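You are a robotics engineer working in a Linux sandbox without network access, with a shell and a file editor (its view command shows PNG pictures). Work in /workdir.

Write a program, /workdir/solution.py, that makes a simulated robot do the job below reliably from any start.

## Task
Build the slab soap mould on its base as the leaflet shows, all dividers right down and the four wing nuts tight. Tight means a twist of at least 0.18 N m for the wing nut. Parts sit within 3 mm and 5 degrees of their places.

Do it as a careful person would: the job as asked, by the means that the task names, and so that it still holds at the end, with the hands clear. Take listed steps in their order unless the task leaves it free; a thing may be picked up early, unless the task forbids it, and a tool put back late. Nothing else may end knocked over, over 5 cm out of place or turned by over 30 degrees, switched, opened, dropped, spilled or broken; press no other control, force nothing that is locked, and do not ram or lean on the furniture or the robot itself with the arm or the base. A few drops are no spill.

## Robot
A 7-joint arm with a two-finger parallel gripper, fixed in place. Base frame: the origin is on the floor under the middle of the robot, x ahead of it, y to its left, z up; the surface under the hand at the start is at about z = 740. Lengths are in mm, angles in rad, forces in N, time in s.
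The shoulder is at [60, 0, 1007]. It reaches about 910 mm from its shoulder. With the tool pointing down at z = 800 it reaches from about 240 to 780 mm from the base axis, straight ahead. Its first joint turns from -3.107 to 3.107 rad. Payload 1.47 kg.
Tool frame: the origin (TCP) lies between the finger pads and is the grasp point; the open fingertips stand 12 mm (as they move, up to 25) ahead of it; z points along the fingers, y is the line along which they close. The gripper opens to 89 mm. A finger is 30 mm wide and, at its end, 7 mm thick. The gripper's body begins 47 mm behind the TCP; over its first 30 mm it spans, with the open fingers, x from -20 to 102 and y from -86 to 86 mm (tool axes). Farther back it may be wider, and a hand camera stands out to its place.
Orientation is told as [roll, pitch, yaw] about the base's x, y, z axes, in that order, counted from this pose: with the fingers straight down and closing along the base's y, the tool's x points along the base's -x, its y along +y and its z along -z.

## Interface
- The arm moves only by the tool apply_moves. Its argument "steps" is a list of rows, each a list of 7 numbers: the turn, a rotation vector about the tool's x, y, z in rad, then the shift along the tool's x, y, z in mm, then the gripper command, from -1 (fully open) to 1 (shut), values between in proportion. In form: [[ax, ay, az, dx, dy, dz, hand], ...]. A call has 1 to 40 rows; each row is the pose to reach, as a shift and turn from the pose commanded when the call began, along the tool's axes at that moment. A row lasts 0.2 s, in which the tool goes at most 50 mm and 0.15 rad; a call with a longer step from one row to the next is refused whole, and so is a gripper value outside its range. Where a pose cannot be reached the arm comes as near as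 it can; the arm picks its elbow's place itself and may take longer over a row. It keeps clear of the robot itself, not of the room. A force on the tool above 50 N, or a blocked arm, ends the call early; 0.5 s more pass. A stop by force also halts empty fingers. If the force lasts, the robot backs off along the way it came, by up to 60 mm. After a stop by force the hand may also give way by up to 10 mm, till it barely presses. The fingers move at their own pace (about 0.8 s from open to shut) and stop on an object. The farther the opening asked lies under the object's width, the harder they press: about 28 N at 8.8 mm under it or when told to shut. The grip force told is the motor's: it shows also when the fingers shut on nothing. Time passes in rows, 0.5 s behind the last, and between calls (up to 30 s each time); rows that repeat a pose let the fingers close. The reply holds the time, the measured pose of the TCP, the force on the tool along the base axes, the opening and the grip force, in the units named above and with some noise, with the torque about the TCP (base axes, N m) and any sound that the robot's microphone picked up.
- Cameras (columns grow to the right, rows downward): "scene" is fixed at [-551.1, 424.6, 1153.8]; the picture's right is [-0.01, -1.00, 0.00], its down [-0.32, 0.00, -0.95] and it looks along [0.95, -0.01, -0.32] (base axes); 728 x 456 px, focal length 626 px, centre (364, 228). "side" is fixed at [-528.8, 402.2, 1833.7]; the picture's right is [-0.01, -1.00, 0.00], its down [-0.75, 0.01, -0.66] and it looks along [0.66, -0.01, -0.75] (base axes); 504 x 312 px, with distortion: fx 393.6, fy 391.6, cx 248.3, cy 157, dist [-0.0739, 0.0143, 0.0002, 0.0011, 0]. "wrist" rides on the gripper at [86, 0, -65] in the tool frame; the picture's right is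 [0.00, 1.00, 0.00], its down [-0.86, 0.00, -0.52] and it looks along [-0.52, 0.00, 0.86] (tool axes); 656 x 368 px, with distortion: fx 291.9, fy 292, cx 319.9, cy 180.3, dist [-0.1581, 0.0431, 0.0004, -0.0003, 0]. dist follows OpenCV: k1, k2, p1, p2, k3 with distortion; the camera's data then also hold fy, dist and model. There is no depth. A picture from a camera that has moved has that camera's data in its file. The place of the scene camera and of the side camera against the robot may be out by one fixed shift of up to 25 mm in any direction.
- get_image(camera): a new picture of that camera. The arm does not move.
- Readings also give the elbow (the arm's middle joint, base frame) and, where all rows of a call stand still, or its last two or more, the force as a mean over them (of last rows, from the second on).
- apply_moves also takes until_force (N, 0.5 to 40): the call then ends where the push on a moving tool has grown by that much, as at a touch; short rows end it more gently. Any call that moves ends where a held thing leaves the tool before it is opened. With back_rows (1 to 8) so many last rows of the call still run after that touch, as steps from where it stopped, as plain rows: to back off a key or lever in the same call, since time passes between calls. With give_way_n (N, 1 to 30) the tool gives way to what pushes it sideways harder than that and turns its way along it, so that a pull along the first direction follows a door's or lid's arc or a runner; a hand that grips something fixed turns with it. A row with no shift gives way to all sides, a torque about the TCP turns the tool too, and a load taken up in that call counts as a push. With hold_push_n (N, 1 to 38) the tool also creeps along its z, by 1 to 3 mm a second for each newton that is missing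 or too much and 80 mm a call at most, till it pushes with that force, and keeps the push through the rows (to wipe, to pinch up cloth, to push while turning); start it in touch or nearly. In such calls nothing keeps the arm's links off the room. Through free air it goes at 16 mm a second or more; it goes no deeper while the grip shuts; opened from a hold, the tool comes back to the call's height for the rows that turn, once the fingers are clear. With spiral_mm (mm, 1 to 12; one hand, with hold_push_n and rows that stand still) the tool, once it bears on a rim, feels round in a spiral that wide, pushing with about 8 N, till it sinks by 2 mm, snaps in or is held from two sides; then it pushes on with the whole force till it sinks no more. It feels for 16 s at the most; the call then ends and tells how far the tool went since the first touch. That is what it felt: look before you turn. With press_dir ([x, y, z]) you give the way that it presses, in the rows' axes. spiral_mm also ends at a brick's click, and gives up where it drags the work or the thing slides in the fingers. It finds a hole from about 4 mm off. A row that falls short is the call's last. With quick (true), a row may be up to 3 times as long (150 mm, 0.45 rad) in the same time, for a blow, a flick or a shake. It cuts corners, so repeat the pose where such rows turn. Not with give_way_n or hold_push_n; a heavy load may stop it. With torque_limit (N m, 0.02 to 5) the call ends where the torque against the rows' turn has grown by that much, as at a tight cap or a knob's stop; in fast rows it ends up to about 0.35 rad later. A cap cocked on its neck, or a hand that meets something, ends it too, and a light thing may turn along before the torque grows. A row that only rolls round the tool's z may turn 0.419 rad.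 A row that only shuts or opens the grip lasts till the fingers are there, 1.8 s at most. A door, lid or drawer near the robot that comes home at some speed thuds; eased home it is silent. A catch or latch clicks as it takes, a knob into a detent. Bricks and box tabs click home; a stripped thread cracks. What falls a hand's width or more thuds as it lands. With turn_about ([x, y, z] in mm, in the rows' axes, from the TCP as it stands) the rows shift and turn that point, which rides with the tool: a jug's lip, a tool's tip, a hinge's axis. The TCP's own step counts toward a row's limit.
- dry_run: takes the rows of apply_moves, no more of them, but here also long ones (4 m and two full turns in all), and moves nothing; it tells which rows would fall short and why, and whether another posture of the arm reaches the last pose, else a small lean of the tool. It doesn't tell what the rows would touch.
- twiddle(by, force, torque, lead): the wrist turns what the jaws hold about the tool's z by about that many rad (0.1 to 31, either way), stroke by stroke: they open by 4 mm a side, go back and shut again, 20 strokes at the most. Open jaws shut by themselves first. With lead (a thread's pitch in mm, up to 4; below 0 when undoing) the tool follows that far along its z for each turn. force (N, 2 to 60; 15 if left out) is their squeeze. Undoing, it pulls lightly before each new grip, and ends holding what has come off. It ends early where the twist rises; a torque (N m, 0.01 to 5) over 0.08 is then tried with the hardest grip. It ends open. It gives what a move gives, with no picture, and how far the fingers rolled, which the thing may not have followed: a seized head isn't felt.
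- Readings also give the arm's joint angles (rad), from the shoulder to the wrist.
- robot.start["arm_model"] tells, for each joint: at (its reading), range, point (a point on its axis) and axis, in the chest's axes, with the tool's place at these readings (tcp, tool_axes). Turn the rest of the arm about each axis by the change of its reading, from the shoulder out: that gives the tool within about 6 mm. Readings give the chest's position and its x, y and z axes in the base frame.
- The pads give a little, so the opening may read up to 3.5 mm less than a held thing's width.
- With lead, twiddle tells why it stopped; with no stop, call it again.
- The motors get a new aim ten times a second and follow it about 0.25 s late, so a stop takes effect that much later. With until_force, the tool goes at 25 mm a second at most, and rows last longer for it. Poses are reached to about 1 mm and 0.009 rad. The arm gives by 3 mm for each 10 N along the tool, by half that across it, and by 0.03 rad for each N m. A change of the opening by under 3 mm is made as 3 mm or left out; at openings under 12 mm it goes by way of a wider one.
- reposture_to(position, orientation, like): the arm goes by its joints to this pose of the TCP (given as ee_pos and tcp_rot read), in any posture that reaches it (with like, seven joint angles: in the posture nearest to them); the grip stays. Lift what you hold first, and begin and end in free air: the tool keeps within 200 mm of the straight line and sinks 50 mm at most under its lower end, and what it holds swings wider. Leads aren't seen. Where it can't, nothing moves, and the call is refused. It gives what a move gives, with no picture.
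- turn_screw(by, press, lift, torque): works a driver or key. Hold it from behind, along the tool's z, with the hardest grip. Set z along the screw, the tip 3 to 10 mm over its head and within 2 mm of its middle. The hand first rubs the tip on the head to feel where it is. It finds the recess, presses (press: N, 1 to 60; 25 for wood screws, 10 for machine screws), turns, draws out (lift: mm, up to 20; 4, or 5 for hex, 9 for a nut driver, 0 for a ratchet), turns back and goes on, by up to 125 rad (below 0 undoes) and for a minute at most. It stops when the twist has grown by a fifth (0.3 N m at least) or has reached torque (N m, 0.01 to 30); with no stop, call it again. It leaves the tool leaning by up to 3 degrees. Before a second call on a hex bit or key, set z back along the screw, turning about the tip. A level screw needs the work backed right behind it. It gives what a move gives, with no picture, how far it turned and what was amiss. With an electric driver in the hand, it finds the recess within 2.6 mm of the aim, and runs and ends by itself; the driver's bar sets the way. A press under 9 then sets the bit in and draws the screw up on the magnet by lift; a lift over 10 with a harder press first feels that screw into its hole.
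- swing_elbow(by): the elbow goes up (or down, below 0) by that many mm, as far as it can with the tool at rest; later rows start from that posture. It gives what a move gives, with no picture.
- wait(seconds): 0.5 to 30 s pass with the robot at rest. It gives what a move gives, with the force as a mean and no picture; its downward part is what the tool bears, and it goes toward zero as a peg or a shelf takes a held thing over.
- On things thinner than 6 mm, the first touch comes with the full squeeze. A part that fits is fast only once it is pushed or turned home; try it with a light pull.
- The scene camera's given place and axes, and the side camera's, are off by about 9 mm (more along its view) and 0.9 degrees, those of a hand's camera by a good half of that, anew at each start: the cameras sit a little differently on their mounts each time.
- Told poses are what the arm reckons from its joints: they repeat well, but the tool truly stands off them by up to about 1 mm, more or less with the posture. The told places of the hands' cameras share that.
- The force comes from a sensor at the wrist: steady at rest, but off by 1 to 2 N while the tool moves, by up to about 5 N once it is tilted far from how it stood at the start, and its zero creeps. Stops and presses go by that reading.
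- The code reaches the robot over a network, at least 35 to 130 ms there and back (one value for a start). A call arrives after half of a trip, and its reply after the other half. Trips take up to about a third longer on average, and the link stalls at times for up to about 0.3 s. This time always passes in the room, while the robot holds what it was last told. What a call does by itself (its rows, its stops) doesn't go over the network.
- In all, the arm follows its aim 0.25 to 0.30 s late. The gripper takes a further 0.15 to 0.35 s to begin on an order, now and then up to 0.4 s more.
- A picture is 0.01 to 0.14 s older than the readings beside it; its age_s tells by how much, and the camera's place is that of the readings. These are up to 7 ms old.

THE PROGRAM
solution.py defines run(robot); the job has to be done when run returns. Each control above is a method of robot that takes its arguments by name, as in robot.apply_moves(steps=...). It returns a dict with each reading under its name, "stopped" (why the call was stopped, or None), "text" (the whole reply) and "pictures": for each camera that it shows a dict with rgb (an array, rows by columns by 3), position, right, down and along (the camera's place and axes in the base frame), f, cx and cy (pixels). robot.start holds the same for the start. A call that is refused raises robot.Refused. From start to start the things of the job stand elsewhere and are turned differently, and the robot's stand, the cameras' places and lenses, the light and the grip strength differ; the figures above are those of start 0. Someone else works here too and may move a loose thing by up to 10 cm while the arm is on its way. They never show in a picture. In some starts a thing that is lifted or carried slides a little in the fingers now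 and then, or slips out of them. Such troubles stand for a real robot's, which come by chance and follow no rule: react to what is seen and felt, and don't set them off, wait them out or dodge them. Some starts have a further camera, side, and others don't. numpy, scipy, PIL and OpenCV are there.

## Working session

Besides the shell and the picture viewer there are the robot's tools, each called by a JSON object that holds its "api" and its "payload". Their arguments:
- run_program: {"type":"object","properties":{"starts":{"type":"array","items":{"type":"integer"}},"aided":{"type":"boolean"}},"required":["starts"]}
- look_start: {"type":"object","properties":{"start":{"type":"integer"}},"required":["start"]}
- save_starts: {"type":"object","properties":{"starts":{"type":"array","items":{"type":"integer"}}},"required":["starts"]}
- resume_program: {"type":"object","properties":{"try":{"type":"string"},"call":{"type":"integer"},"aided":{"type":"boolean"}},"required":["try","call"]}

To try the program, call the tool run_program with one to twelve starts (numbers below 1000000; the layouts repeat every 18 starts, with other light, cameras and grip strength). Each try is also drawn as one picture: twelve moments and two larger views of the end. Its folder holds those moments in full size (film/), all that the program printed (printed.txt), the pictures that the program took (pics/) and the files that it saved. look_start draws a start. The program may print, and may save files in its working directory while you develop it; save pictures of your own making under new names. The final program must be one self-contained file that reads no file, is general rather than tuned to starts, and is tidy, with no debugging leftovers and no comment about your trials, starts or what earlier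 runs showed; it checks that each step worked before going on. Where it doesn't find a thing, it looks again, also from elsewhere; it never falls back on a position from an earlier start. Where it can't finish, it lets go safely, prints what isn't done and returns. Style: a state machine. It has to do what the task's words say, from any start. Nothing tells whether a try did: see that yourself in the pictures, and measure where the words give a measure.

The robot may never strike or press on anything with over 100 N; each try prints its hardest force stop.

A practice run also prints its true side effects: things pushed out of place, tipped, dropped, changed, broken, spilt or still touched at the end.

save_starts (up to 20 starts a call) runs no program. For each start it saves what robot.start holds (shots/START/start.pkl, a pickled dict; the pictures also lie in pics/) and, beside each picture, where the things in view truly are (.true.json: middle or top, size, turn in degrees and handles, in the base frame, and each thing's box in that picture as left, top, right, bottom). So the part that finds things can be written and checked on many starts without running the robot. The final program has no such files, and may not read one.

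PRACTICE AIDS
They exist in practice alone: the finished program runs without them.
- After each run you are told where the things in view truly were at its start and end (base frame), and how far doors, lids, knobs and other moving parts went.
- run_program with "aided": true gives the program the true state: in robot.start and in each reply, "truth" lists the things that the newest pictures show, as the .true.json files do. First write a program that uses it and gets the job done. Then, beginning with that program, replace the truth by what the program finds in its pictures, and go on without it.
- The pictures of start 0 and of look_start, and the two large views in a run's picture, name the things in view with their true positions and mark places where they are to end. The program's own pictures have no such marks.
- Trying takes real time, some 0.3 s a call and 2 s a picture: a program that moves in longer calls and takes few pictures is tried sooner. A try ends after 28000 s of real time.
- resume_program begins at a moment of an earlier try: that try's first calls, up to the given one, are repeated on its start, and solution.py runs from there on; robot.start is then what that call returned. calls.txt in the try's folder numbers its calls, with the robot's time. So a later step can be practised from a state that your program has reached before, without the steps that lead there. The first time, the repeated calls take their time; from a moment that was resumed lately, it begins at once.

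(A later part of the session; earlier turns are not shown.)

```bash
cd /workdir && cat src/40_camera.py src/50_finding.py
```

```text
# ---------------------------------------------------------------- pictures

class Lens:
    """What is learnt about a camera: how it truly sits, and its white balance."""

    def __init__(self):
        self.mount = np.eye(4)
        self.gain = np.ones(3, np.float32)


class View:
    """A picture with its camera; for the wrist camera also the hand that is in it."""

    def __init__(self, picture, lens, tool=None, opening=WIDEST):
        self.rgb, self.lens, self.tool = picture["rgb"], lens, tool
        axes = np.array([picture["right"], picture["down"], picture["along"]]).T
        self.told = nudge(np.r_[picture["position"], spin_of(axes)])
        self.focal = np.array([picture["f"], picture.get("fy", picture["f"])])
        self.centre = np.array([picture["cx"], picture["cy"]]) - 0.5
        self.dist = np.array(picture.get("dist", np.zeros(5)), float)
        self.size = np.array(self.rgb.shape[1::-1])
        self.jitter = np.eye(4)
        self.hand = NOTHING if tool is None else finger_boxes(opening).at(tool).grown(2.5)

    @property
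    def frame(self):
        return self.told @ self.lens.mount @ self.jitter

    @property
    def eye(self):
        return self.frame[:3, 3]

    @property
    def light(self):
        """The picture in linear light."""
        return (self.rgb.astype(np.float32) / 160) ** 2 * self.lens.gain

    def tinted(self, tint):
        return self.light @ np.float32(tint)

    def likeness(self, material):
        """For each pixel, from 0 to 1, how near its hue is to that of the material."""
        logs = np.log(cv2.GaussianBlur(self.light, (0, 0), 0.6) + 0.002)
        misses = logs[..., ::2] - logs[..., 1:2] - material.hue
        return np.exp(-(misses ** 2).sum(-1) / 0.25 ** 2)

    def project(self, points):
        """Pixels of the points; far outside the picture for those beyond the lens's field."""
        local = place(inverse(self.frame), points)
        x, y = np.moveaxis(local[..., :2] / np.maximum(local[..., 2:], 1e-3), -1, 0)
        r = x * x + y * y
        k1, k2, p1, p2, k3 = self.dist
        bend = 1 + r * (k1 + r * (k2 + r * k3))
        out = np.stack([x * bend + 2 * p1 * x * y + p2 * (r + 2 * x * x),
                        y * bend + 2 * p2 * x * y + p1 * (r + 2 * y * y)], -1)
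        return np.where(r[..., None] < 3, out * self.focal + self.centre, -1e3)

    def shows(self, pixels, border=3):
        return ((pixels > border) & (pixels < self.size - 1 - border)).all(-1)

    def cover(self, boxes):
        """Mask of the pixels that the boxes cover."""
        mask = np.zeros(self.rgb.shape[:2], np.uint8)
        signs = np.array([s for s in itertools.product((-1, 0, 1), repeat=3) if any(s)])
        for frame, half, skin in zip(boxes.frames, boxes.halves, boxes.skins):
            pixels = self.project(place(frame, signs * (half + skin)))
            pixels = pixels[pixels[:, 0] != -1e3]
            if len(pixels) > 2:
                cv2.fillConvexPoly(mask, cv2.convexHull(np.int32(np.round(pixels))), 1)
        return mask > 0

    def at(self, image, points, hidden=None):
        """Values of an image of this view at a grid of points; NaN where it shows none."""
        blind = self.cover(self.hand) if hidden is None else self.cover(self.hand) | hidden
        image = image.astype(np.float32)
        image[blind] = np.nan
        pixels = self.project(points).astype(np.float32)
        return cv2.remap(image, pixels, None, cv2.INTER_LINEAR,
                         borderMode=cv2.BORDER_CONSTANT, borderValue=(np.nan,) * 4)


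class Edges:
    """The rims of a part in one view, and the picture's slopes across them.

    Where the wall under a rim shows and cannot be told from the top, its foot stands in for it.
    by_part and by_camera tell how the rims move in the picture with small changes of the
    pivot, a pose that carries the part, and of the camera's pose.
    """

    STEP = 0.25

    def __init__(self, part, view, others, reach, pivot):
        kind, frame = part.kind, part.frame
        points, inward = place(frame, kind.points), kind.inward @ frame[:3, :3].T
        wall = -(self._lay_out(view, points, inward, frame)[3] @ frame[:3, 2]) * kind.drops
        at_foot = (wall < -0.4) & ((wall > -6) | kind.sheer | part.is_held)
        points = points - np.outer(kind.drops * at_foot, frame[:3, 2])
        pixels, along, across, pull = self._lay_out(view, points, inward, frame)
        clear = view.shows(pixels, reach + 2)
        clear &= ~Boxes.joined([others.grown(1.2), part.solid.grown(-0.3), view.hand]).hide(
            view.eye, points)
        self.count = int(clear.sum())
        points, pixels, along, across, pull = (
            a[clear] for a in (points, pixels, along, across, pull))
        self.offsets = np.arange(-reach, reach + 0.01, self.STEP)
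        self.slopes = self._slopes(view.tinted(kind.material.tint), pixels, along, across, reach)
        local = pull @ pivot[:3, :3]
        self.by_part = np.c_[local, np.cross(place(inverse(pivot), points), local)]
        local = pull @ view.frame[:3, :3]
        self.by_camera = -np.c_[local, np.cross(place(inverse(view.frame), points), local)]

    @staticmethod
    def _lay_out(view, points, inward, frame):
        """The points' pixels, the rims' ways there, and the pixels across them for each mm."""
        pixels = view.project(points)
        moves = np.stack([view.project(points + 0.05 * axis) - pixels for axis in np.eye(3)], -1)
        along = unit(np.einsum("nij,nj->ni", moves, np.cross(inward, frame[:3, 2])))
        across = np.c_[-along[:, 1], along[:, 0]]
        pull = np.einsum("ni,nij->nj", across, moves) / 0.05
        sign = np.sign((pull * inward).sum(1))[:, None]
        return pixels, along, across * sign, pull * sign

    def _slopes(self, image, pixels, along, across, reach):
        if not self.count:
            return np.zeros((0, len(self.offsets)))
        offsets = np.arange(-reach - 2, reach + 2.01, self.STEP)
        lines = pixels[:, None] + offsets[:, None] * across[:, None]
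        profile = sum(cv2.remap(image, np.float32(lines + k * along[:, None]), None,
                                cv2.INTER_CUBIC) for k in (-0.8, 0, 0.8)) / 3
        return ndimage.gaussian_filter1d(profile, 2.6, order=1)[:, 8:-8] / self.STEP

    def support(self, changes):
        """How well the picture bears out each of some small changes of the part's pose."""
        index = np.round((changes @ self.by_part.T - self.offsets[0]) / self.STEP).astype(int)
        inside = (index >= 0) & (index < len(self.offsets))
        strength = np.tanh(self.slopes / 0.12)
        return (strength[np.arange(self.count), index * inside] * inside).sum(1)

    def found(self, near):
        """Offsets in pixels of the strongest edges near the rims, and which are real."""
        slopes, rows = self.slopes, np.arange(self.count)
        peaks = (slopes[:, 1:-1] >= slopes[:, :-2]) & (slopes[:, 1:-1] > slopes[:, 2:])
        worth = peaks * slopes[:, 1:-1] * np.exp(-0.5 * (self.offsets[1:-1] / near) ** 2)
        best = worth.argmax(1) + 1
        a, b, c = (slopes[rows, best + k] for k in (-1, 0, 1))
        fine = np.clip((a - c) / (2 * np.minimum(a - 2 * b + c, -1e-9)), -1, 1)
        return self.offsets[best] + fine * self.STEP, (b > 0.02) & (worth.max(1) > 0)


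def robust_solve(design, wanted, spread, so_far, tolerance):
    """Least squares that lets outliers go, with a prior of the given spread on the total."""
    change = np.zeros(len(spread))
    for k in range(8):
        scale = tolerance * max(1, 3 - k)
        weights = 1 / (1 + ((wanted - design @ change) / scale) ** 2) ** 2 / tolerance ** 2
        normal = design.T @ (design * weights[:, None]) + np.diag(spread ** -2.0)
        change = np.linalg.solve(normal, design.T @ (weights * wanted) - so_far / spread ** 2)
    return change


def on_table(shift, turn):
    """Spread of a pose for a part that rests on something level."""
    return np.array([shift, shift, 1e-3, 1e-6, 1e-6, turn])


def fit(parts, views, others, spread):
    """Moves the parts, as one, onto their edges in the views, by up to about twice the spread.

    Returns the share of their rims that the pictures bear out.
    """
    first = parts[0]
    length = first.kind.size[0] / 2
    reaches = spread * [1, 1, 1, length, length, length]
    nearest = min(np.linalg.norm(view.eye - first.frame[:3, 3]) for view in views)
    scale = views[0].focal[0] / max(nearest - first.kind.size[2], 70)

    def all_edges(reach):
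        return [Edges(part, view, Boxes.joined([others, solids(parts, part)]), reach, first.frame)
                for part in parts for view in views]

    axes = [np.zeros(1)] * 6
    for k in np.argsort(-reaches)[:3]:
        steps = min(math.ceil(2 * reaches[k] * scale), 10)
        axes[k] = np.linspace(-2, 2, 2 * steps + 1) * spread[k]
    changes = np.array(list(itertools.product(*axes)))
    edges = all_edges(min(math.ceil(3.5 * reaches.max() * scale) + 2, 40))
    support = sum(e.support(changes) for e in edges)
    total = changes[np.argmax(support - 0.5 * ((changes / spread) ** 2).sum(1))]
    carry_along(parts, first.frame @ nudge(total))
    for near in (3.0, 2.0, 1.2, 1.2):
        edges = all_edges(5)
        offsets, real = map(np.concatenate, zip(*(e.found(near) for e in edges)))
        design = np.concatenate([e.by_part for e in edges])[real]
        change = robust_solve(design, offsets[real], spread, total, near / 3)
        carry_along(parts, first.frame @ nudge(change))
        total = total + change
    return (abs(offsets[real] - design @ change) < 0.8).sum() / max(len(offsets), 25)


def calibrate(parts, views, nears):
    """Fits the parts and the way the wrist camera truly sits on the hand, all at once."""
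    lens = views[0].lens
    spread = np.r_[[8, 8, 12, 0.015, 0.015, 0.015],
                   np.tile([20, 20, 0.4, 1e-6, 1e-6, 0.1], len(parts)),
                   np.tile([0.2, 0.2, 0.2, 4e-4, 4e-4, 4e-4], len(views))]
    total = np.zeros(len(spread))
    for near in nears:
        rows, wanted = [], []
        for (i, part), (j, view) in itertools.product(enumerate(parts), enumerate(views)):
            edges = Edges(part, view, solids(parts, part), math.ceil(2 * near) + 1, part.frame)
            offsets, real = edges.found(near)
            block = np.zeros((edges.count, len(spread) // 6, 6))
            block[:, 0] = block[:, 1 + len(parts) + j] = edges.by_camera
            block[:, 1 + i] = edges.by_part
            rows.append(block.reshape(-1, len(spread))[real])
            wanted.append(offsets[real])
        design, wanted = np.concatenate(rows), np.concatenate(wanted)
        change = robust_solve(design, wanted, spread, total, near / 3)
        total += change
        steps = [nudge(six) for six in change.reshape(-1, 6)]
        lens.mount = lens.mount @ steps[0]
        for part, step in zip(parts, steps[1:]):
            part.frame = part.frame @ step
        for view, step in zip(views, steps[1 + len(parts):]):
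            view.jitter = view.jitter @ step
    return float(np.median(abs(wanted - design @ change)))


# ---------------------------------------------------------------- finding things

BENCH_DEPTH = 700.0
BENCH_SPAN = 1100.0
RELIEF_CELL = 3.0
WALL_GAP = 18.0


def balance_on_brightest(views):
    """Sets a first white balance: the brighter pixels are mostly wall, paper and base."""
    light = np.concatenate([view.light[::3, ::3].reshape(-1, 3) for view in views])
    total = light.sum(1)
    views[0].lens.gain /= np.median(light[total > np.percentile(total, 70)], 0)


def bench_colour(view):
    """Mask of the pixels that have the blue of the bench."""
    red, green, blue = np.moveaxis(cv2.GaussianBlur(view.light, (0, 0), 0.8) + 0.004, -1, 0)
    return (blue > 1.75 * red) & (blue > 1.3 * green) & (blue > 0.03)


def level_grid(frame, x0, x1, y0, y1, cell, height=0.0):
    """Points of a level grid in the frame; its columns run along x and its rows along y."""
    x, y = np.meshgrid(np.arange(x0, x1, cell), np.arange(y0, y1, cell))
    return place(frame, np.dstack([x, y, np.full_like(x, height)]))


def find_bench(views):
    """Pose of the bench: origin at its near right corner, x to the right, y to the back."""
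    grid = level_grid(pose(z=TABLE), -400, 1150, -700, 1150, 3.0)
    seen = np.array([view.at(bench_colour(view), grid) for view in views])
    blue = (np.nan_to_num(seen) > 0.5).any(0)
    blue = ndimage.binary_opening(blue, iterations=2)
    labels, _ = ndimage.label(ndimage.binary_dilation(blue, iterations=8))
    sizes = np.bincount(labels[blue], minlength=2)
    if sizes.max() < 3000:
        raise Setback("the bench is not to be seen")
    points = grid[blue & (labels == sizes.argmax())][:, :2]
    best = (0, None)
    for yaw in np.radians(np.arange(-180, 45, 0.5)):
        depth = points @ [-math.sin(yaw), math.cos(yaw)]
        before = np.cumsum(np.bincount(np.int32(np.maximum(depth, 0) / 2), minlength=350))
        sharpness = before[56:350] - 1.3 * before[50:344]
        if sharpness.max() > best[0]:
            right = np.sort(points @ [math.cos(yaw), math.sin(yaw)])[-10]
            front = 2 * (51 + sharpness.argmax())
            best = (sharpness.max(), pose(z=TABLE, yaw=yaw) @ pose(right, front))
    return best[1]


def aimed_at(point, distance, yaw, pitch):
    """Tool pose whose camera looks at the point; the camera stands out towards yaw.

    The pitch swings the fingertips towards the camera's side: at 0.54 it looks straight down.
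    """
    tool = pose(yaw=yaw + math.pi, pitch=pitch) @ FINGERS_DOWN
    camera = tool @ CAMERA_IN_TOOL
    return pose(*(point - distance * camera[:3, 2] - camera[:3, 3])) @ tool


def blend(views, values, grid):
    """The mean of the views' values at a level grid; steep and near views count most."""
    total, weights = 0.0, 1e-12
    for view, value in zip(views, values):
        way = view.eye - grid
        weight = np.isfinite(value) * (300 * way[..., 2] / (way ** 2).sum(-1)) ** 6
        total, weights = total + np.nan_to_num(value) * weight, weights + weight
    return np.float32(np.where(weights > 1e-6, total / weights, np.nan))


def top_view(views, tint, grid):
    """What the views show at a level grid, under a tint; NaN where none shows it."""
    return blend(views, (view.at(view.tinted(tint), grid) for view in views), grid)


def oblongs(image, length, width, band, count):
    """The likeliest places of a bright oblong in an image: (column, row, angle), best first."""
    side = int(np.hypot(*image.shape))
    middle = np.array(image.shape[::-1]) / 2
    image = np.nan_to_num(image, nan=np.nanmedian(image))
    found = []
    for angle in np.arange(-math.pi / 2, math.pi / 2, min(0.04, 3.5 / length)):
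        turn = spin([0, 0, angle])[:2, :2]
        back = np.c_[turn, middle - turn @ [side / 2, side / 2]]
        turned = cv2.warpAffine(image, back, (side, side), borderMode=cv2.BORDER_REPLICATE,
                                flags=cv2.INTER_LINEAR | cv2.WARP_INVERSE_MAP)
        along = cv2.blur(turned, (int(length / 3) | 1, 1))
        across = cv2.blur(turned, (1, int(width * 0.8) | 1))
        along = np.tanh(4 * (np.roll(along, -band, 0) - np.roll(along, band, 0)))
        across = np.tanh(4 * (np.roll(across, -band - 1, 1) - np.roll(across, band + 1, 1)))
        steps = [-sign * np.roll(along, (-sign * round(width / 2), round(k * length / 3)), (0, 1))
                 for sign in (-1, 1) for k in (-1, 0, 1)]
        steps += [-sign * np.roll(across, -sign * round(length / 2), 1) for sign in (-1, 1)]
        score = np.minimum.reduce(steps) + sum(steps) / 8
        for _ in range(count):
            _, best, _, (x, y) = cv2.minMaxLoc(score)
            found.append((best, *(back @ [x, y, 1]), angle))
            cv2.circle(score, (x, y), int(width / 2 + 8), -9.0, -1)
    picked = []
    for _, x, y, angle in sorted(found, reverse=True):
        if len(picked) < count and all(math.hypot(x - a, y - b) > width / 2 + 8
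                                       for a, b, _ in picked):
            picked.append((x, y, angle))
    return picked


def face_grooves(part, views):
    """Turns a board's pose round if the pictures show its grooves on the other side."""
    grooves = CROSS_GROOVES + (-END_GROOVE, END_GROOVE) if part.kind is SIDE else LONG_GROOVES
    inset = part.kind.size[1] / 2 - 2
    spots = place(part.frame, [[(x, y, 50) for x in grooves] for y in (inset, -inset)])
    grooved, plain = top_view(views, WOOD.tint, spots)
    if np.nansum(grooved - plain) > 0:
        part.frame = part.frame @ pose(yaw=math.pi)


def candidates(kind, count, views, area):
    """Rough places of parts of a kind in an area, given as (pose, x0, x1, y0, y1)."""
    frame, x0, x1, y0, y1 = area
    length, width, height = kind.size
    foot, height = (RACK_FLOOR, 46.0) if kind in (LONG, CROSS) else (0.0, height)
    cell = min(max(width / 6, 1.0), 4.0 if kind is BASE else 2.0)
    grid = level_grid(frame, x0, x1, y0, y1, cell, foot + height)
    image = top_view(views, kind.material.tint, grid)
    if not np.isfinite(image).any():
        return []
    return [Part(kind, frame @ pose(x0 + column * cell, y0 + row * cell, foot, angle))
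            for column, row, angle in oblongs(image, length / cell, width / cell, 2, count)]


def find_base(views, area):
    """Finds the base, and learns from it how the wrist camera sits and what is white."""
    lens = views[0].lens
    for base in candidates(BASE, 3, views, area):
        fit([base], views, NOTHING, on_table(6, 0.015))
        calibrate([base], views, (8, 5, 3, 2, 1.2))
        if fit([base], views, NOTHING, on_table(1, 0.005)) > 0.7:
            plate = level_grid(base.frame, -110, 110, -70, 70, 10, PLATE)
            lens.gain /= [np.nanmedian(top_view(views, tint, plate)) for tint in np.eye(3)]
            return base
        lens.mount = np.eye(4)
    raise Setback("the base is not to be seen")


def share_of_top(part, views, masks):
    """The share of the part's top that lies in the masks, one for each view."""
    kind = part.kind
    top = place(part.frame, kind.points + kind.inward * min(kind.size[1] / 2, 5))[None]
    inside = blend(views, (view.at(mask, top) for view, mask in zip(views, masks)), top)
    return (inside > 0.5).sum() / max(np.isfinite(inside).sum(), inside.size / 4)


def find_parts(kind, count, views, area, known):
    """Looks for up to so many parts of a kind besides the known ones."""
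    rated = []
    for part in candidates(kind, count + 4, views, area):
        if kind in (SIDE, END):
            fit([part], views, solids(known), on_table(2, 0.015))
            face_grooves(part, views)
        rated.append((fit([part], views, solids(known), on_table(2, 0.015)), part))
    parts, coloured = [], [view.likeness(kind.material) > 0.4 for view in views]
    for share, part in sorted(rated, key=lambda pair: -pair[0]):
        is_free = part.solid.gaps(solids([*known, *parts])).min() > -1.5
        if share > 0.5 and is_free and share_of_top(part, views, coloured) > 0.9:
            parts.append(part)
    return parts[:count]


def relief(views, bench):
    """A grid over the bench, and the heights under which no view sees through to its blue."""
    grid = level_grid(bench, -BENCH_SPAN, -10, 12, BENCH_DEPTH - 20, RELIEF_CELL)
    clear = [ndimage.binary_erosion(bench_colour(view)) & ~view.cover(view.hand) for view in views]
    heights = np.zeros(grid.shape[:2])
    solid = np.argwhere(heights == 0)
    for height in range(2, 280, 8):
        for view, mask in zip(views, clear):
            pixels = view.project(grid[tuple(solid.T)] + UP * height)
            free = view.shows(pixels)
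            free[free] = mask[tuple(np.int32(np.round(pixels[free])).T[::-1])]
            solid = solid[~free]
        heights[tuple(solid.T)] = height + 8
    return grid, heights


def leaflet_at(points, bench):
    """The leaning leaflet's boxes, if the footprint has its long straight front edge."""
    x, y = place(inverse(bench), points)[:, :2].T
    columns = np.int32(np.round((x - x.min()) / RELIEF_CELL))
    front = ndimage.minimum(y, columns, np.arange(columns.max() + 1))
    if not 380 < len(front) * RELIEF_CELL < 520:
        return None
    along = x.min() + RELIEF_CELL * np.arange(len(front))
    slope = np.median(front[50:-15] - front[15:-50]) / (35 * RELIEF_CELL)
    line = np.median(front - slope * along) + slope * along
    on_line = np.flatnonzero(abs(front - line) < 6)
    if len(on_line) < 0.6 * len(front):
        return None
    first, last = on_line[[0, -1]]
    foot = bench @ pose(along[first], line[first], yaw=math.atan(slope), roll=math.radians(62))
    width = max(math.hypot(along[last] - along[first], line[last] - line[first]), 420)
    return Boxes.spanning((0, width, 0, 305, -120, 0)).at(foot)


def columns_over(points, heights, bench):
    """Upright boxes, side by side, round a thing of unknown shape."""
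    local = place(inverse(bench), points)[:, :2]
    tiles = np.floor((local - local.max(0)) / 27 - 1e-6)
    spans = []
    for tile in np.unique(tiles, axis=0):
        inside = (tiles == tile).all(1)
        (x0, y0), (x1, y1) = local[inside].min(0), local[inside].max(0)
        if np.linalg.norm(points[inside][0, :2] - SHOULDER[:2]) < 950:
            spans.append((x0, x1, y0, y1, 0, np.percentile(heights[inside], 90)))
    return Boxes.spanning(*spans).at(bench)


def footprint(boxes, grid, margin):
    """Mask of the grid's points that lie under the boxes or within the margin of them."""
    mask = np.zeros(grid.shape[:2], bool)
    for frame, half in zip(boxes.frames, boxes.halves):
        mask |= (abs(place(inverse(frame), grid)[..., :2]) < half[:2] + margin).all(-1)
    return mask


def other_things(views, bench, known):
    """Boxes round the leaflet, and round whatever else stands besides the known boxes."""
    grid, heights = relief(views, bench)
    unknown = (heights > 0) & ~footprint(known, grid, 16)
    labels, count = ndimage.label(ndimage.binary_opening(unknown, iterations=2))
    leaflets, clutter = [], []
    for label in range(1, count + 1):
        points, tops = grid[labels == label], heights[labels == label]
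        is_small = np.ptp(points, axis=0).max() < 60 and np.median(tops) < 30
        is_thin = ndimage.distance_transform_edt(labels == label).max() * RELIEF_CELL <= 12
        is_wall = place(inverse(bench), points)[:, 0].min() > -60
        if is_small or is_thin or is_wall:
            continue
        leaflet = np.median(tops) > 50 and leaflet_at(points, bench)
        if leaflet:
            leaflets.append(leaflet)
        else:
            clutter.append(columns_over(points, tops, bench))
    return Boxes.joined(leaflets), Boxes.joined(clutter)
```

```bash
cd /workdir && cat src/55_nuts.py src/60_arm.py src/70_scene.py
```

```text
# ---------------------------------------------------------------- finding the nuts

WING = [(7, 9), (11.5, 18.7), (15.7, 19.8), (19.5, 16.5), (19.5, 12), (11.5, 3.5), (7.5, 1.5)]
NUT_PIECES = [np.array([(side * x, y, z) for x, z in WING for y in (-2, 2)]) for side in (-1, 1)]
NUT_PIECES.append(np.array([(x, y, z) for x, y in hole(0, 15.4) for z in (0, 10)]))
# How a nut rests on the bench: on its foot, on its side, or tipped over onto both wings.
UPRIGHT = np.eye(4)
LYING = pose(0, 10, 8, roll=math.pi / 2)
TIPPED = pose(0, 7.9, 12.05, roll=math.pi / 2 + 0.55)
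RESTS = (UPRIGHT, LYING, TIPPED)


def greyness(view):
    """For each pixel, from 0 for the bench's blue to 1 for bare metal."""
    red, green, blue = np.moveaxis(cv2.GaussianBlur(view.light, (0, 0), 0.6) + 0.003, -1, 0)
    bench = np.median((red / blue)[bench_colour(view)])
    grey = np.clip(1.7 * (red / blue - bench) / (1 - bench) - 0.2, 0, 1)
    return np.where((red > 1.6 * blue) | (green > 1.35 * np.maximum(red, blue)), np.nan, grey)


class Patch:
    """The bench round a point as one view shows it, to be compared with the outline of a nut."""

    CELL, HALF = 0.4, 54.0

    def __init__(self, view, point, bench):
        self.frame = bench @ pose(*place(inverse(bench), point)[:2])
        self.eye = place(inverse(self.frame), view.eye)
        grid = level_grid(self.frame, -self.HALF, self.HALF, -self.HALF, self.HALF, self.CELL)
        self.grey = view.at(greyness(view), grid)
        x, y, _ = np.moveaxis(place(inverse(bench), grid), -1, 0)
        self.known = np.isfinite(self.grey) & (x < -3) & (y > 2)
        self.evidence = np.float32(np.where(self.known, self.grey - 0.4, 0))

    def outline(self, frame):
        """How much of each cell a nut hides, at a pose in the patch's frame."""
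        mask = np.zeros(self.grey.shape, np.uint8)
        for piece in NUT_PIECES:
            way = place(frame, piece) - self.eye
            shadow = (self.eye[:2] - way[:, :2] * self.eye[2] / way[:, 2:] + self.HALF) / self.CELL
            cv2.fillConvexPoly(mask, cv2.convexHull(np.int32(16 * shadow)), 255, cv2.LINE_AA, 4)
        return np.float32(mask) / 255

    def misfit(self, guess, rest):
        return -(self.outline(pose(*guess[:2], 0, guess[2]) @ rest) * self.evidence).sum()

    def best_for(self, rest):
        """(misfit, pose) of the nut that fits best among those that rest in the given way."""
        starts, shift = [], int(26 / self.CELL)
        for yaw in np.arange(0, math.pi if rest is UPRIGHT else 2 * math.pi, 0.21):
            template = self.outline(pose(yaw=yaw) @ rest)[shift:-shift, shift:-shift]
            scores = cv2.matchTemplate(self.evidence, template, cv2.TM_CCORR)
            _, best, _, spot = cv2.minMaxLoc(scores)
            starts.append((best, *((np.array(spot) - shift) * self.CELL), yaw))
        start = np.array(max(starts)[1:])
        options = {"initial_simplex": np.vstack([start, start + np.diag([1, 1, 0.08])]),
                   "xatol": 0.01, "fatol": 1}
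        result = optimize.minimize(self.misfit, start, (rest,), "Nelder-Mead", options=options)
        return result.fun, self.frame @ pose(*result.x[:2], 0, result.x[2]) @ rest

    def overlap(self, nut):
        """How well the nut explains what is seen round it, from 0 to 1."""
        model = self.outline(inverse(self.frame) @ nut.frame)
        gaps = cv2.distanceTransform(np.uint8(model < 0.5), cv2.DIST_L2, 3) * self.CELL
        model, grey = (image[self.known & (gaps < 5)] for image in (model, self.grey))
        return float(np.minimum(model, grey).sum() / (np.maximum(model, grey).sum() + 200))


def fit_nut(view, point, bench):
    """The nut that best explains the picture round a point, and how well it does."""
    for _ in range(3):
        patch = Patch(view, point, bench)
        nut = Part(NUT, min(map(patch.best_for, RESTS), key=lambda pair: pair[0])[1])
        point = place(nut.frame, [0, 0, 10])
        if apart(pose(*point), patch.frame) < 15:
            break
    return nut, patch.overlap(nut)


def find_nuts(count, views, bench, known):
    """Looks for up to so many nuts on the bench, outside the known boxes."""
    cell = 2.0
    grid = level_grid(bench, -BENCH_SPAN, -4, 4, BENCH_DEPTH - 140, cell, 8.0)
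    seen = (view.at(greyness(view), grid, view.cover(known.grown(2))) for view in views)
    grey = np.nan_to_num(blend(views, seen, grid)) > 0.45
    labels, blobs = ndimage.label(ndimage.binary_dilation(grey, iterations=2))
    rated = []
    for label in range(1, blobs + 1):
        points = grid[grey & (labels == label)]
        if 90 < len(points) * cell ** 2 < 900 and np.ptp(points, axis=0).max() < 65:
            middle = points.mean(0)
            showing = [view for view in views if view.shows(view.project(middle), 15)
                       and unit(view.eye - middle)[2] > 0.8
                       and not Boxes.joined([known, view.hand]).hide(view.eye, middle[None])[0]]
            showing.sort(key=lambda view: unit(middle - view.eye)[2])
            fits = [fit_nut(view, middle, bench) for view in showing[:2]]
            rated += sorted(fits, key=lambda pair: -pair[1])[:1]
    nuts = []
    for nut, overlap in sorted(rated, key=lambda pair: -pair[1]):
        if overlap > 0.58 and all(apart(nut.frame, other.frame) > 20 for other in nuts):
            nuts.append(nut)
    return nuts[:count]


def rest_of(part):
    return min(RESTS, key=lambda rest: abs(rest[2, 2] - part.frame[2, 2]))


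# ---------------------------------------------------------------- moving the arm

def best_posture(tools, hand, obstacles, room):
    """Joint angles for a row of tool poses, all with one swing of the elbow, or None."""
    best, best_worth = None, -math.inf
    for swing in SWINGS:
        joints, reached = postures(tools, swing)
        if not reached.all() or abs(np.diff(joints, axis=0)).max(initial=0) > 2.5:
            continue
        gap = clearance(joints, hand, obstacles).min()
        worth = min(gap, 30) - 10 * abs(swing) - 60 * max(abs(joints[:, 6]).max() - 2.7, 0)
        if gap >= room and worth > best_worth:
            best, best_worth = joints, worth
        if best_worth > 29:
            break
    return best


def waypoints(start, goal):
    """Postures by way of which the arm may get from start to goal, and the toll for each.

    The cheapest are low and between the two ends, from where a part would not fall far.
    """
    ends = links([start, goal])[:, 7]
    detours = [(rise, 0, 0) for rise in (25, 50, 85, 120)]
    detours += [(30, 0.25, 0), (60, 0.25, 0), (100, 0.25, 0), (120, 0.5, 0)]
    detours += [(35, 0, 20), (60, 0, 40), (120, 0, 80), (200, 0, 120), (60, 0, 160)]
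    tools = [pose(*((other - tool)[:2, 3] * share + unit(SHOULDER[:2] - tool[:2, 3]) * back), rise)
             @ tool for tool, other in (ends, ends[::-1]) for rise, share, back in detours]
    near_ends, reached = solve_joints(np.array(tools), np.repeat([start, goal], len(detours), 0))
    swung = [start + [first, -share * start[1], third, 0, 0, 0, 0]
             for first, share, third in ((0.4, 0, 0), (0, 0, 0.7), (0.3, 0.5, 0.5))]
    upright = [[first, 0, bearing - first, 1.6, 0, 1.54, roll]
               for bearing in np.linspace(-0.4, 1.7, 8) for roll in (start[6], goal[6])
               for first in (start[0], bearing)]
    nodes = np.concatenate([near_ends[reached], swung, upright])
    tolls = np.full(len(nodes), 700.0)
    tolls[:reached.sum()] = 40 + (np.array(2 * detours) @ [1.5, 0, 3])[reached]
    inside = ((nodes > LOWEST + 0.1) & (nodes < HIGHEST - 0.1)).all(1)
    return nodes[inside], tolls[inside]


def plan_route(start, goal, hand, obstacles, room):
    """Joint waypoints from start to goal that keep away from the obstacles, or None."""
    ends = np.array([start, goal])
    end_gaps = clearance(ends, hand, obstacles)

    def length(a, b):
        return np.linalg.norm((a - b) * [500, 500, 200, 350, 150, 200, 110], axis=-1)

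    def is_free(a, b):
        joints = np.linspace(a, b, int(length(a, b) / 15) + 2)
        needed = (end_gaps - 2 + 0.15 * length(joints[:, None], ends)).min(1)
        return (clearance(joints, hand, obstacles) >= np.minimum(needed, room)).all()

    if is_free(start, goal):
        return [goal]
    nodes, tolls = waypoints(start, goal)
    clear = clearance(nodes, hand, obstacles) > 12
    nodes, tolls = np.concatenate([ends, nodes[clear]]), np.r_[0, 0, tolls[clear]]
    queue, done = [(0.0, 0.0, [0])], set()
    while queue:
        _, cost, path = heapq.heappop(queue)
        here = path[-1]
        if here in done or (here and not is_free(nodes[path[-2]], nodes[here])):
            continue
        if here == 1:
            return list(nodes[path[1:]])
        done.add(here)
        for k in set(range(len(nodes))) - done:
            so_far = cost + length(nodes[here], nodes[k]) + tolls[k]
            heapq.heappush(queue, (so_far + length(nodes[k], goal), so_far, path + [k]))
    return None


class Arm:
    """The robot's controls in terms of poses, with its newest readings."""

    def __init__(self, robot):
        self.robot = robot
        self.lens = Lens()
        self.read(robot.start)
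        self.aim = self.tool
        self.opening = self.width

    def read(self, reply):
        roll, pitch, yaw = reply["tcp_rot"]
        self.tool = pose(*reply["ee_pos"], yaw, pitch, roll) @ FINGERS_DOWN
        self.joints = np.array(reply["joint angles"])
        self.force, self.torque = np.array(reply["ft_force"]), np.array(reply["torque"])
        self.width, self.stopped = reply["grip_width"], reply["stopped"]

    def follow(self, poses, **options):
        """Takes the tool through the poses, a row each. Tells whether it got to the end."""
        shut = min(max(1 - 2 * self.opening / WIDEST, -1), 1)
        shifts = [inverse(self.aim) @ frame for frame in poses]
        rows = [[*map(float, spin_of(shift)), *map(float, shift[:3, 3]), shut] for shift in shifts]
        self.read(self.robot.apply_moves(steps=rows, **options))
        start, self.aim = self.aim, poses[-1]
        if self.stopped and "until_force" in options:
            way = unit(self.aim[:3, 3] - start[:3, 3])
            self.aim = pose(*(way * (way @ (self.tool[:3, 3] - self.aim[:3, 3])))) @ self.aim
        elif self.stopped or "hold_push_n" in options:
            self.aim = self.tool
        return self.is_on_aim(12, 0.04) and not self.stopped

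    def is_on_aim(self, shift, turn):
        """Whether the tool stands so near its aim; if not, its pose counts as the aim."""
        miss = inverse(self.aim) @ self.tool
        if np.linalg.norm(miss[:3, 3]) > shift or np.linalg.norm(spin_of(miss)) > turn:
            self.aim = self.tool
            return False
        return True

    def glide(self, goal, step=25.0, turn=0.12, **options):
        """Takes the tool to the goal along a straight line."""
        shift = inverse(self.aim) @ goal
        six = np.r_[shift[:3, 3], spin_of(shift)]
        count = int(max(np.linalg.norm(six[:3]) / step, np.linalg.norm(six[3:]) / turn)) + 1
        poses = [self.aim @ nudge(six * k / count) for k in range(1, count + 1)]
        return all(self.follow(poses[k:k + 40], **options) for k in range(0, count, 40))

    def creep(self, goal, **options):
        """Glides to the goal, making up for how the tool now stands off its aim."""
        return self.glide(goal @ inverse(self.tool) @ self.aim, **options)

    def rise(self, height, **options):
        return self.glide(lifted(self.aim, height), **options)

    def roll(self, angle, step, lead=0.0, **options):
        """Turns the tool about its own axis, clockwise for a positive angle, like a screw."""
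        count = int(abs(angle) / step) + 1
        angles = np.arange(1, count + 1) * angle / count
        return self.follow([self.aim @ pose(z=lead * a / (2 * math.pi), yaw=a) for a in angles],
                           **options)

    def set_opening(self, opening):
        self.opening = opening
        self.follow([self.aim] * 2)

    def travel(self, goal, hand, obstacles):
        """Goes to the goal's joint angles round the obstacles."""
        route = (plan_route(self.joints, goal, hand, obstacles, 30)
                 or plan_route(self.joints, goal, hand, obstacles, 12))
        if route is None:
            raise Setback("no clear way for the arm")
        for start, end in zip([self.joints] + route, route):
            count = int(abs(end - start)[:6].max() / 0.9) + 1
            for here, there in itertools.pairwise(np.linspace(start, end, count + 1)):
                try:
                    self.repose(there)
                except self.robot.Refused:
                    self.trace(here, there)

    def trace(self, start, end):
        """Takes the tool along the way that it has between two postures."""
        count = int(abs(end - start) @ [25, 25, 25, 20, 10, 10, 8]) + 1
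        poses = list(links(np.linspace(start, end, count + 1)[1:])[:, 7])
        if not all(self.follow(poses[k:k + 20]) for k in range(0, count, 20)):
            raise Setback("the arm could not follow its way")

    def repose(self, joints):
        goal = links(joints)[0, 7]
        angles = Rotation.from_matrix((goal @ FINGERS_DOWN)[:3, :3]).as_euler("xyz")
        self.read(self.robot.reposture_to(position=goal[:3, 3].tolist(),
                                          orientation=angles.tolist(), like=joints.tolist()))
        self.aim = self.tool if self.stopped else goal
        if self.stopped:
            raise Setback(f"the arm was stopped on its way ({self.stopped})")

    def rest(self, seconds=0.5):
        self.read(self.robot.wait(seconds=seconds))

    def picture(self):
        self.rest()
        self.is_on_aim(1.6, 0.012)
        picture = self.robot.get_image(camera="wrist")["pictures"]["wrist"]
        return View(picture, self.lens, self.tool, max(self.width, 0))


# ---------------------------------------------------------------- the scene

QUARTER = math.pi / 2
# The leaflet's steps: each kind of part with its seats in the base's frame.
SEATS = {SIDE: [pose(0, -90, PLATE), pose(0, 90, PLATE, math.pi)],
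         END: [pose(side * END_GROOVE, 0, PLATE, side * QUARTER) for side in (-1, 1)],
         LONG: [pose(0, y, PLATE) for y in LONG_GROOVES],
         CROSS: [pose(x, 0, PLATE, QUARTER) for x in CROSS_GROOVES],
         BAR: [pose(x, 0, PLATE + 50, QUARTER) for x in (-134, 134)],
         NUT: [pose(x, y, PLATE + 65) for x, y in STUDS]}
# The kind whose grooves take a part's ends; the other parts go on the studs.
GUIDES = {END: SIDE, LONG: END, CROSS: SIDE}
PLAY_SPREAD = on_table(0.6, 0.003)
# The column under the shoulder and the pole of the robot's stand.
STAND = Boxes.spanning((0, 120, -60, 60, 0, 920), (-135, -85, 110, 160, 0, 2000))


def reach_to(frame):
    return apart(frame, pose(*SHOULDER))


def bearing_of(point):
    return math.atan2(point[1] - SHOULDER[1], point[0] - SHOULDER[0])


class Scene:
    """What is known of the bench and of the things on it."""

    def __init__(self, bench):
        self.bench = bench
        self.rack = self.leaflet = NOTHING
        self.clutter = Boxes.spanning((-2500, 0, 0, BENCH_DEPTH, 0, 150),
                                      (-2500, 0, 250, BENCH_DEPTH, 0, 275)).at(bench)
        self.base = None
        self.loose, self.built = [], []

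    @property
    def mould(self):
        return [self.base, *self.built] if self.base else []

    @property
    def parts(self):
        return self.mould + self.loose

    def update(self, views):
        """Finds the mould, the loose parts and the other things anew in views of the bench."""
        area = (self.bench, -BENCH_SPAN, 0, -40, 560)
        if self.base is None:
            self.base = find_base(views, area)
            self.bench = find_bench(views)
        else:
            self.find_mould(views, area)
        before, self.loose = self.loose, []
        for kind in SEATS:
            if kind is not NUT and self.free_seats(kind):
                near = (self.bench, -560, 0, -20, 560) if kind in (LONG, CROSS) else area
                self.loose += find_parts(kind, len(self.free_seats(kind)), views, near, self.parts)
        slots = [part.frame for part in self.loose if part.kind in (LONG, CROSS)]
        self.rack = Boxes.joined([self.rack, RACK_SLOT.at(slots)])
        known = Boxes.joined([solids(self.parts), self.rack])
        self.leaflet, self.clutter = other_things(views, self.bench, known)
        known = Boxes.joined([known, self.leaflet, self.clutter])
        self.loose += find_nuts(len(self.free_seats(NUT)), views, self.bench, known)
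        for part, earlier in itertools.product(self.loose, before):
            if apart(part.frame, earlier.frame) < 8:
                part.spurned = earlier.spurned

    def find_mould(self, views, area):
        """Looks for the mould where it was, and then all over the area."""
        home = self.base.frame
        for guess in [self.base, *candidates(BASE, 3, views, area)]:
            turn = wrap(heading(guess.frame) - heading(home), math.pi)
            carry_along(self.mould, pose(*guess.frame[:2, 3], home[2, 3], heading(home) + turn))
            if self.refit_mould(views, NOTHING, on_table(5, 0.02)):
                return
        carry_along(self.mould, home)
        raise Setback("the mould is not to be seen")

    def refit_mould(self, views, others, spread):
        """Fits the mould as a whole, then each part within its play. Tells if it is there."""
        for part in self.built:
            part.frame = self.base.frame @ part.seat
        fit(self.mould, views, others, spread)
        for part in self.mould:
            fit([part], views, Boxes.joined([others, solids(self.mould, part)]), PLAY_SPREAD)
        return fit(self.mould, views, others, PLAY_SPREAD / 10) > 0.5

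    def obstacles(self, but=None, sunk=0.0):
        """All that the arm has to avoid; the clutter, whose height is a bound, can be sunk."""
        room = Boxes.spanning((WALL_GAP, 500, -1500, 1200, -800, 1500),
                              (-2500, 500, BENCH_DEPTH, 1200, -800, 1500),
                              (-2500, 0, 0, BENCH_DEPTH, -200, 0)).at(self.bench)
        return Boxes.joined([room, STAND, self.rack, self.leaflet, self.clutter.at(pose(z=-sunk)),
                             solids(self.parts, but)])

    def room_at(self, boxes, frames, but, extra=NOTHING):
        """For each pose of the boxes, their gap to the bench's edges and to the things on it."""
        others = Boxes.joined([self.rack, self.leaflet, self.clutter, extra,
                               solids(part for part in self.parts if part not in but)])
        placed = boxes.at(frames)
        local = inverse(self.bench) @ placed.frames
        extent = np.einsum("nij,nj->ni", abs(local[:, :2, :3]), placed.halves)
        gaps = [placed.gaps(others), -local[:, 0, 3] - extent[:, 0], local[:, 1, 3] - extent[:, 1]]
        return np.min(gaps, 0).reshape(len(frames), -1).min(1)

    def free_seats(self, kind):
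        """The seats for a kind of part that are not yet taken, the nearest first."""
        taken = [part.seat for part in self.built if part.kind is kind]
        free = [seat for seat in SEATS[kind] if all(apart(seat, other) > 1 for other in taken)]
        return sorted(free, key=lambda seat: reach_to(self.base.frame @ seat))

    def due(self):
        """The kind of part that is to be built in next, or None."""
        return next((kind for kind in SEATS if self.free_seats(kind)), None)

    def guides(self, kind):
        return [part for part in self.built if part.kind is GUIDES.get(kind)]

    def target(self, kind, seat):
        """Pose that a part has to take in its seat, going by the parts that guide it."""
        guides = self.guides(kind)
        if not guides:
            return self.base.frame @ seat
        ends = []
        for end in place(seat, [(-kind.size[0] / 2, 0, 0), (kind.size[0] / 2, 0, 0)]):
            guide = min(guides, key=lambda part: np.linalg.norm(part.seat[:3, 3] - end))
            ends.append(place(guide.frame @ inverse(guide.seat), end))
        along = ends[1] - ends[0]
        return pose(*np.mean(ends, 0), math.atan2(along[1], along[0]))

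    def entry(self, kind):
        """How high over its seat a part first meets what guides it."""
        return 50.0 if kind in GUIDES else STUD_TOP - SEATS[kind][0][2, 3]
```

```bash
cd /workdir && cat src/75_grasps.py
```

```text
# ---------------------------------------------------------------- planning grips and places

PITCHES = (0.0, 0.17, -0.17, 0.35, -0.35, 0.52, -0.52)
# Where the fingertips may take a part: places along it, and their height over its underside.
HOLDS = {SIDE: [(x, z) for z in (12, 22) for x in (0, 30, -30, 60, -60)],
         END: [(x, z) for z in (12, 24, 34) for x in (0, 25, -25, 50, -50, 68, -68)],
         LONG: [(0, 26), (0, 40), (44, 24), (-44, 24)],
         CROSS: [(0, 26), (0, 40)],
         BAR: [(x, 2.5) for x in (0, 25, -25, 50, -50)]}
PLAY = 11.0
# How high a part is lifted, and how high it arrives over the mouth of its seat or over the bench.
LIFT = 65.0
HOVER = 36.0
DESCENT = 45.0
# How much lower than it was taken a part may come to hang in the fingers.
SAG = 27.0
NUT_SPAN = NUT.size[0]
# The last joint's angle at which the hand begins to turn a nut.
FIRST_ROLL = -1.7


class Grip:
    """The tool's pose in a part's frame, and the part's width between the pads."""

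    def __init__(self, tips, width):
        self.tool = tips @ FINGERS_DOWN @ pose(z=-tip_reach(width))
        self.width, self.hand = width, hand_boxes(width + PLAY)

    def pinched(self, tool):
        """The tool's pose nearest to the given one in which the pads lie flat on the part."""
        across = self.tool[:3, 1]
        flat = np.eye(3) - np.outer(across, across)
        ahead = unit(flat @ tool[:3, 2])
        origin = self.tool[:3, 3] + flat @ (tool[:3, 3] - self.tool[:3, 3])
        return np.vstack([np.c_[np.cross(across, ahead), across, ahead, origin], [0, 0, 0, 1]])


def leaning_grips(holds, pitches=PITCHES, shifts=(0,), frame=np.eye(4)):
    """Grips for holds (x, y, z, yaw, width), the upright ones first.

    A shift brings the hold nearer to the fingertips' lower corner.
    """
    rated = []
    for hold, pitch, shift, flip in itertools.product(holds, pitches, shifts, (0, math.pi)):
        x, y, z, yaw, width = hold
        if shift * pitch >= 0:
            lowest = 2.5 + (15 - abs(shift)) * abs(math.sin(pitch))
            tips = frame @ pose(x, y, max(z, lowest), yaw + flip, pitch) @ pose(-shift)
            rated.append((abs(x) / 3 + 2 * abs(z - holds[0][2]) + 60 * abs(pitch),
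                          Grip(tips, width)))
    return [grip for _, grip in sorted(rated, key=lambda pair: pair[0])]


GRIPS = {kind: [grip for grip in leaning_grips([(x, 0, z, 0, kind.size[1]) for x, z in holds])
                if grip.hand.at(grip.tool).gaps(kind.solid).min() > 2]
         for kind, holds in HOLDS.items()}
GRIPS[NUT] = leaning_grips([(0, 0, 11, 0, 4)], [0.0])


def shifting_grips(rest):
    """Grips that only shift a nut. They may stand askew to it, as the pads turn it into line."""
    grips = []
    for skew, off in ((0.0, 8), (0.3, 5), (-0.3, 5)):
        if rest is UPRIGHT:
            holds = [(0, 0, 4, skew, 16), (0, 0, 5, QUARTER + skew, NUT_SPAN)]
            grips += leaning_grips(holds, PITCHES, (-off, off))
            grips += leaning_grips([(x, 0, 11, skew, 4) for x in (-23, 23)], PITCHES[:3])
        else:
            by_tips, by_ends = (0, -4.25, 3, QUARTER + skew, NUT_SPAN), (0, 0, 3, skew, 20)
            grips += leaning_grips([by_tips], PITCHES, (-off, off), inverse(rest))
            grips += leaning_grips([by_ends], PITCHES[:5], (0,), inverse(rest))
    return grips


def righting_grips(rest):
    """Grips on the wing tips of a fallen nut, in which it can be turned towards its foot.

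    The hand leans towards the wings, and the fingers' lower corner stands beside their tips.
    """
    leans = [(0.175, 12), (0.35, 10), (0.52, 8)][:1 if rest is TIPPED else 3]
    corners = [pose(0, -4.25 - beside, 2.2, QUARTER, -lean) for lean, beside in leans]
    return [Grip(inverse(rest) @ corner @ pose(15), NUT_SPAN) for corner in corners]


# Let go like this, a nut falls on its foot.
NEARLY_UPRIGHT = pose(z=6, roll=0.384)
HANDLES = leaning_grips([(0, 0, 32, 0, SIDE.size[1])], [0.0])


class Transfer:
    """How a part gets to a goal: the grip, and the arm's postures over both ends."""

    def __init__(self, part, grip, over_part, goal, over_goal, seat=None, flip=None):
        self.part, self.grip, self.over_part = part, grip, over_part
        self.goal, self.over_goal, self.seat, self.flip = goal, over_goal, seat, flip
        self.origin, self.hold = part.frame, grip.tool


class Planner:
    """Finds grips and places that the arm can reach without touching anything."""

    def __init__(self, scene, part, sunk=0, keep_free=NOTHING):
        self.scene, self.part, self.keep_free = scene, part, keep_free
        self.obstacles = scene.obstacles(part, sunk)

    def run_from(self, frame, grip, height):
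        """The posture at the top of a clear upright run of the part from the pose, or None."""
        tool = frame @ grip.tool
        if reach_to(tool @ pose(z=-247)) > 715 or grip.hand.at(tool).gaps(self.obstacles).min() < 1:
            return None
        run = np.array([lifted(tool, rise) for rise in np.linspace(0, height, 4)])
        joints = best_posture(run, grip.hand, self.obstacles, 1.0)
        return None if joints is None else joints[-1]

    def takings(self, grips):
        """Those of the grips that can take the part where it is, each with its posture."""
        for grip in grips:
            if grip not in self.part.spurned:
                over_part = self.run_from(self.part.frame, grip, LIFT)
                if over_part is not None:
                    yield grip, over_part

    def seatings(self, grip):
        """(goal, posture, seat, flip) for the free seats that the grip allows."""
        scene, kind = self.scene, self.part.kind
        for seat in scene.free_seats(kind):
            target = scene.target(kind, seat)
            if kind is NUT:
                first = bearing_of(target[:3, 3]) - FIRST_ROLL - heading(target @ grip.tool)
                turns = [first] if self.can_screw(target @ pose(yaw=first) @ grip.tool) else []
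            else:
                turns = [0.0] if kind in (SIDE, END) else [0.0, math.pi]
            for flip in (pose(yaw=turn) for turn in turns):
                over_goal = self.run_from(target @ flip, grip, scene.entry(kind) + HOVER)
                if over_goal is not None:
                    yield target @ flip, over_goal, seat, flip

    def can_screw(self, tool):
        sweep = np.array([tool @ pose(yaw=roll) for roll in np.arange(-0.5, 4.1, 0.3)])
        hand = hand_boxes(NUT_SPAN + PLAY)
        return reach_to(tool) < 685 and best_posture(sweep, hand, self.obstacles, 3.0) is not None

    def free_places(self, rest):
        """Poses on the free bench for the part, resting as given, the handiest first."""
        spots = [self.scene.bench @ pose(x, y)
                 for x in np.arange(-900, -90, 30.0) for y in np.arange(60, 400, 30.0)]
        spots.sort(key=lambda spot: abs(reach_to(spot) - 430) + apart(spot, self.part.frame) / 4)
        turns = np.radians(sorted(range(-150, 181, 30), key=abs))
        goals = [pose(*spot[:3, 3], heading(self.part.frame) + turn) @ rest
                 for spot in spots for turn in turns]
        rooms = self.scene.room_at(self.part.kind.solid, goals, [self.part], self.keep_free)
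        return [goal for least, most in ((30, math.inf), (12, 30))
                for goal, room in zip(goals, rooms) if least < room <= most]

    def direct(self):
        """The transfer of the part to a seat in one grip, or None."""
        if rest_of(self.part) is not UPRIGHT:
            return None
        for grip, over_part in self.takings(GRIPS[self.part.kind]):
            for seating in self.seatings(grip):
                return Transfer(self.part, grip, over_part, *seating)
        return None

    def seating_grip(self):
        """The best grip in which the part could be seated, or None."""
        return next((grip for grip in GRIPS[self.part.kind] if any(self.seatings(grip))), None)

    def aside(self, grips, rest, next_grip, next_rest=None):
        """The transfer of the part to a free place where the next grip can take it, or None."""
        for grip, over_part in itertools.islice(self.takings(grips), 2):
            for goal in self.free_places(rest)[:600]:
                over_goal = self.run_from(goal, grip, DESCENT)
                later = goal if next_rest is None else goal @ inverse(rest) @ next_rest
                if over_goal is not None and self.run_from(later, next_grip, LIFT) is not None:
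                    return Transfer(self.part, grip, over_part, goal, over_goal)
        return None

    def shift(self, next_grip):
        """The transfer of the part, resting as it does, to a handier place, or None."""
        if self.part.kind is NUT:
            return self.aside(shifting_grips(rest_of(self.part)), rest_of(self.part), next_grip)
        return self.aside(GRIPS[self.part.kind], UPRIGHT, next_grip)

    def indirect(self):
        """The transfer that brings the part nearer to a state in which it can be seated."""
        kind, rest = self.part.kind, rest_of(self.part)
        wanted = self.seating_grip()
        if wanted is None or kind in (LONG, CROSS):
            return None
        if rest is UPRIGHT:
            return self.shift(wanted)
        on_side = righting_grips(LYING)
        if rest is TIPPED:
            turned = self.aside(righting_grips(rest), lifted(LYING, 4), on_side[0], LYING)
        else:
            turned = self.aside(on_side, NEARLY_UPRIGHT, wanted, UPRIGHT)
        return turned or self.shift(righting_grips(rest)[0])

    def clearing(self):
        """The transfer of the part out of the way, or None."""
        rest = rest_of(self.part)
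        return self.shift((GRIPS[self.part.kind] if rest is UPRIGHT else righting_grips(rest))[0])


def plan_transfer(scene, parts):
    """The best transfer for one of the parts, or None."""
    for way, sunk, part in itertools.product((Planner.direct, Planner.indirect), (0, 65), parts):
        transfer = way(Planner(scene, part, sunk))
        if transfer:
            return transfer
    return None


def useful_slide(scene, parts, across, ignored):
    """The shift of the mould, clear of all but the ignored parts, that lets parts be seated."""
    home = scene.base.frame

    def worth(slide):
        carry_along(scene.mould, slide @ home)
        planners = [Planner(scene, part) for part in parts]
        if parts[0].kind is NUT:
            count = len(list(planners[0].seatings(GRIPS[NUT][0])))
        else:
            count = any(planner.direct() for planner in planners)
        carry_along(scene.mould, home)
        return count

    best, most = None, worth(np.eye(4))
    enough = len(scene.free_seats(NUT)) if parts[0].kind is NUT else 1
    for sign in (-1, 1):
        slides = [pose(*(sign * step * across)) for step in range(10, 160, 10)]
        rooms = scene.room_at(solids(scene.mould), slides, scene.mould + ignored)
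        free = slides[:np.argmin(np.r_[rooms, 0] > 8)]
        for slide, further in zip(free, free[1:] + free[-1:]):
            if most < enough and (count := worth(slide)) > most:
                best, most = further, count
    return best


def plan_slide(scene, parts):
    """The transfer of the near side board that slides the mould to where a part can be seated.

    If a loose part is in the way of that, the transfer that clears it away.
    """
    handle = min(scene.guides(END), key=lambda side: reach_to(side.frame), default=None)
    taking = handle and next(Planner(scene, handle).takings(HANDLES), None)
    if not taking:
        return None
    slide = useful_slide(scene, parts, handle.frame[:3, 1], [])
    if slide is not None:
        return Transfer(handle, *taking, slide @ handle.frame, None)
    movable = [part for part in scene.loose if part.kind not in (LONG, CROSS)]
    slide = useful_slide(scene, parts, handle.frame[:3, 1], movable)
    if slide is None:
        return None
    slid = solids(scene.mould).at(slide)
    return Planner(scene, min(movable, key=lambda part: part.solid.gaps(slid).min()),
                   keep_free=slid).clearing()
```

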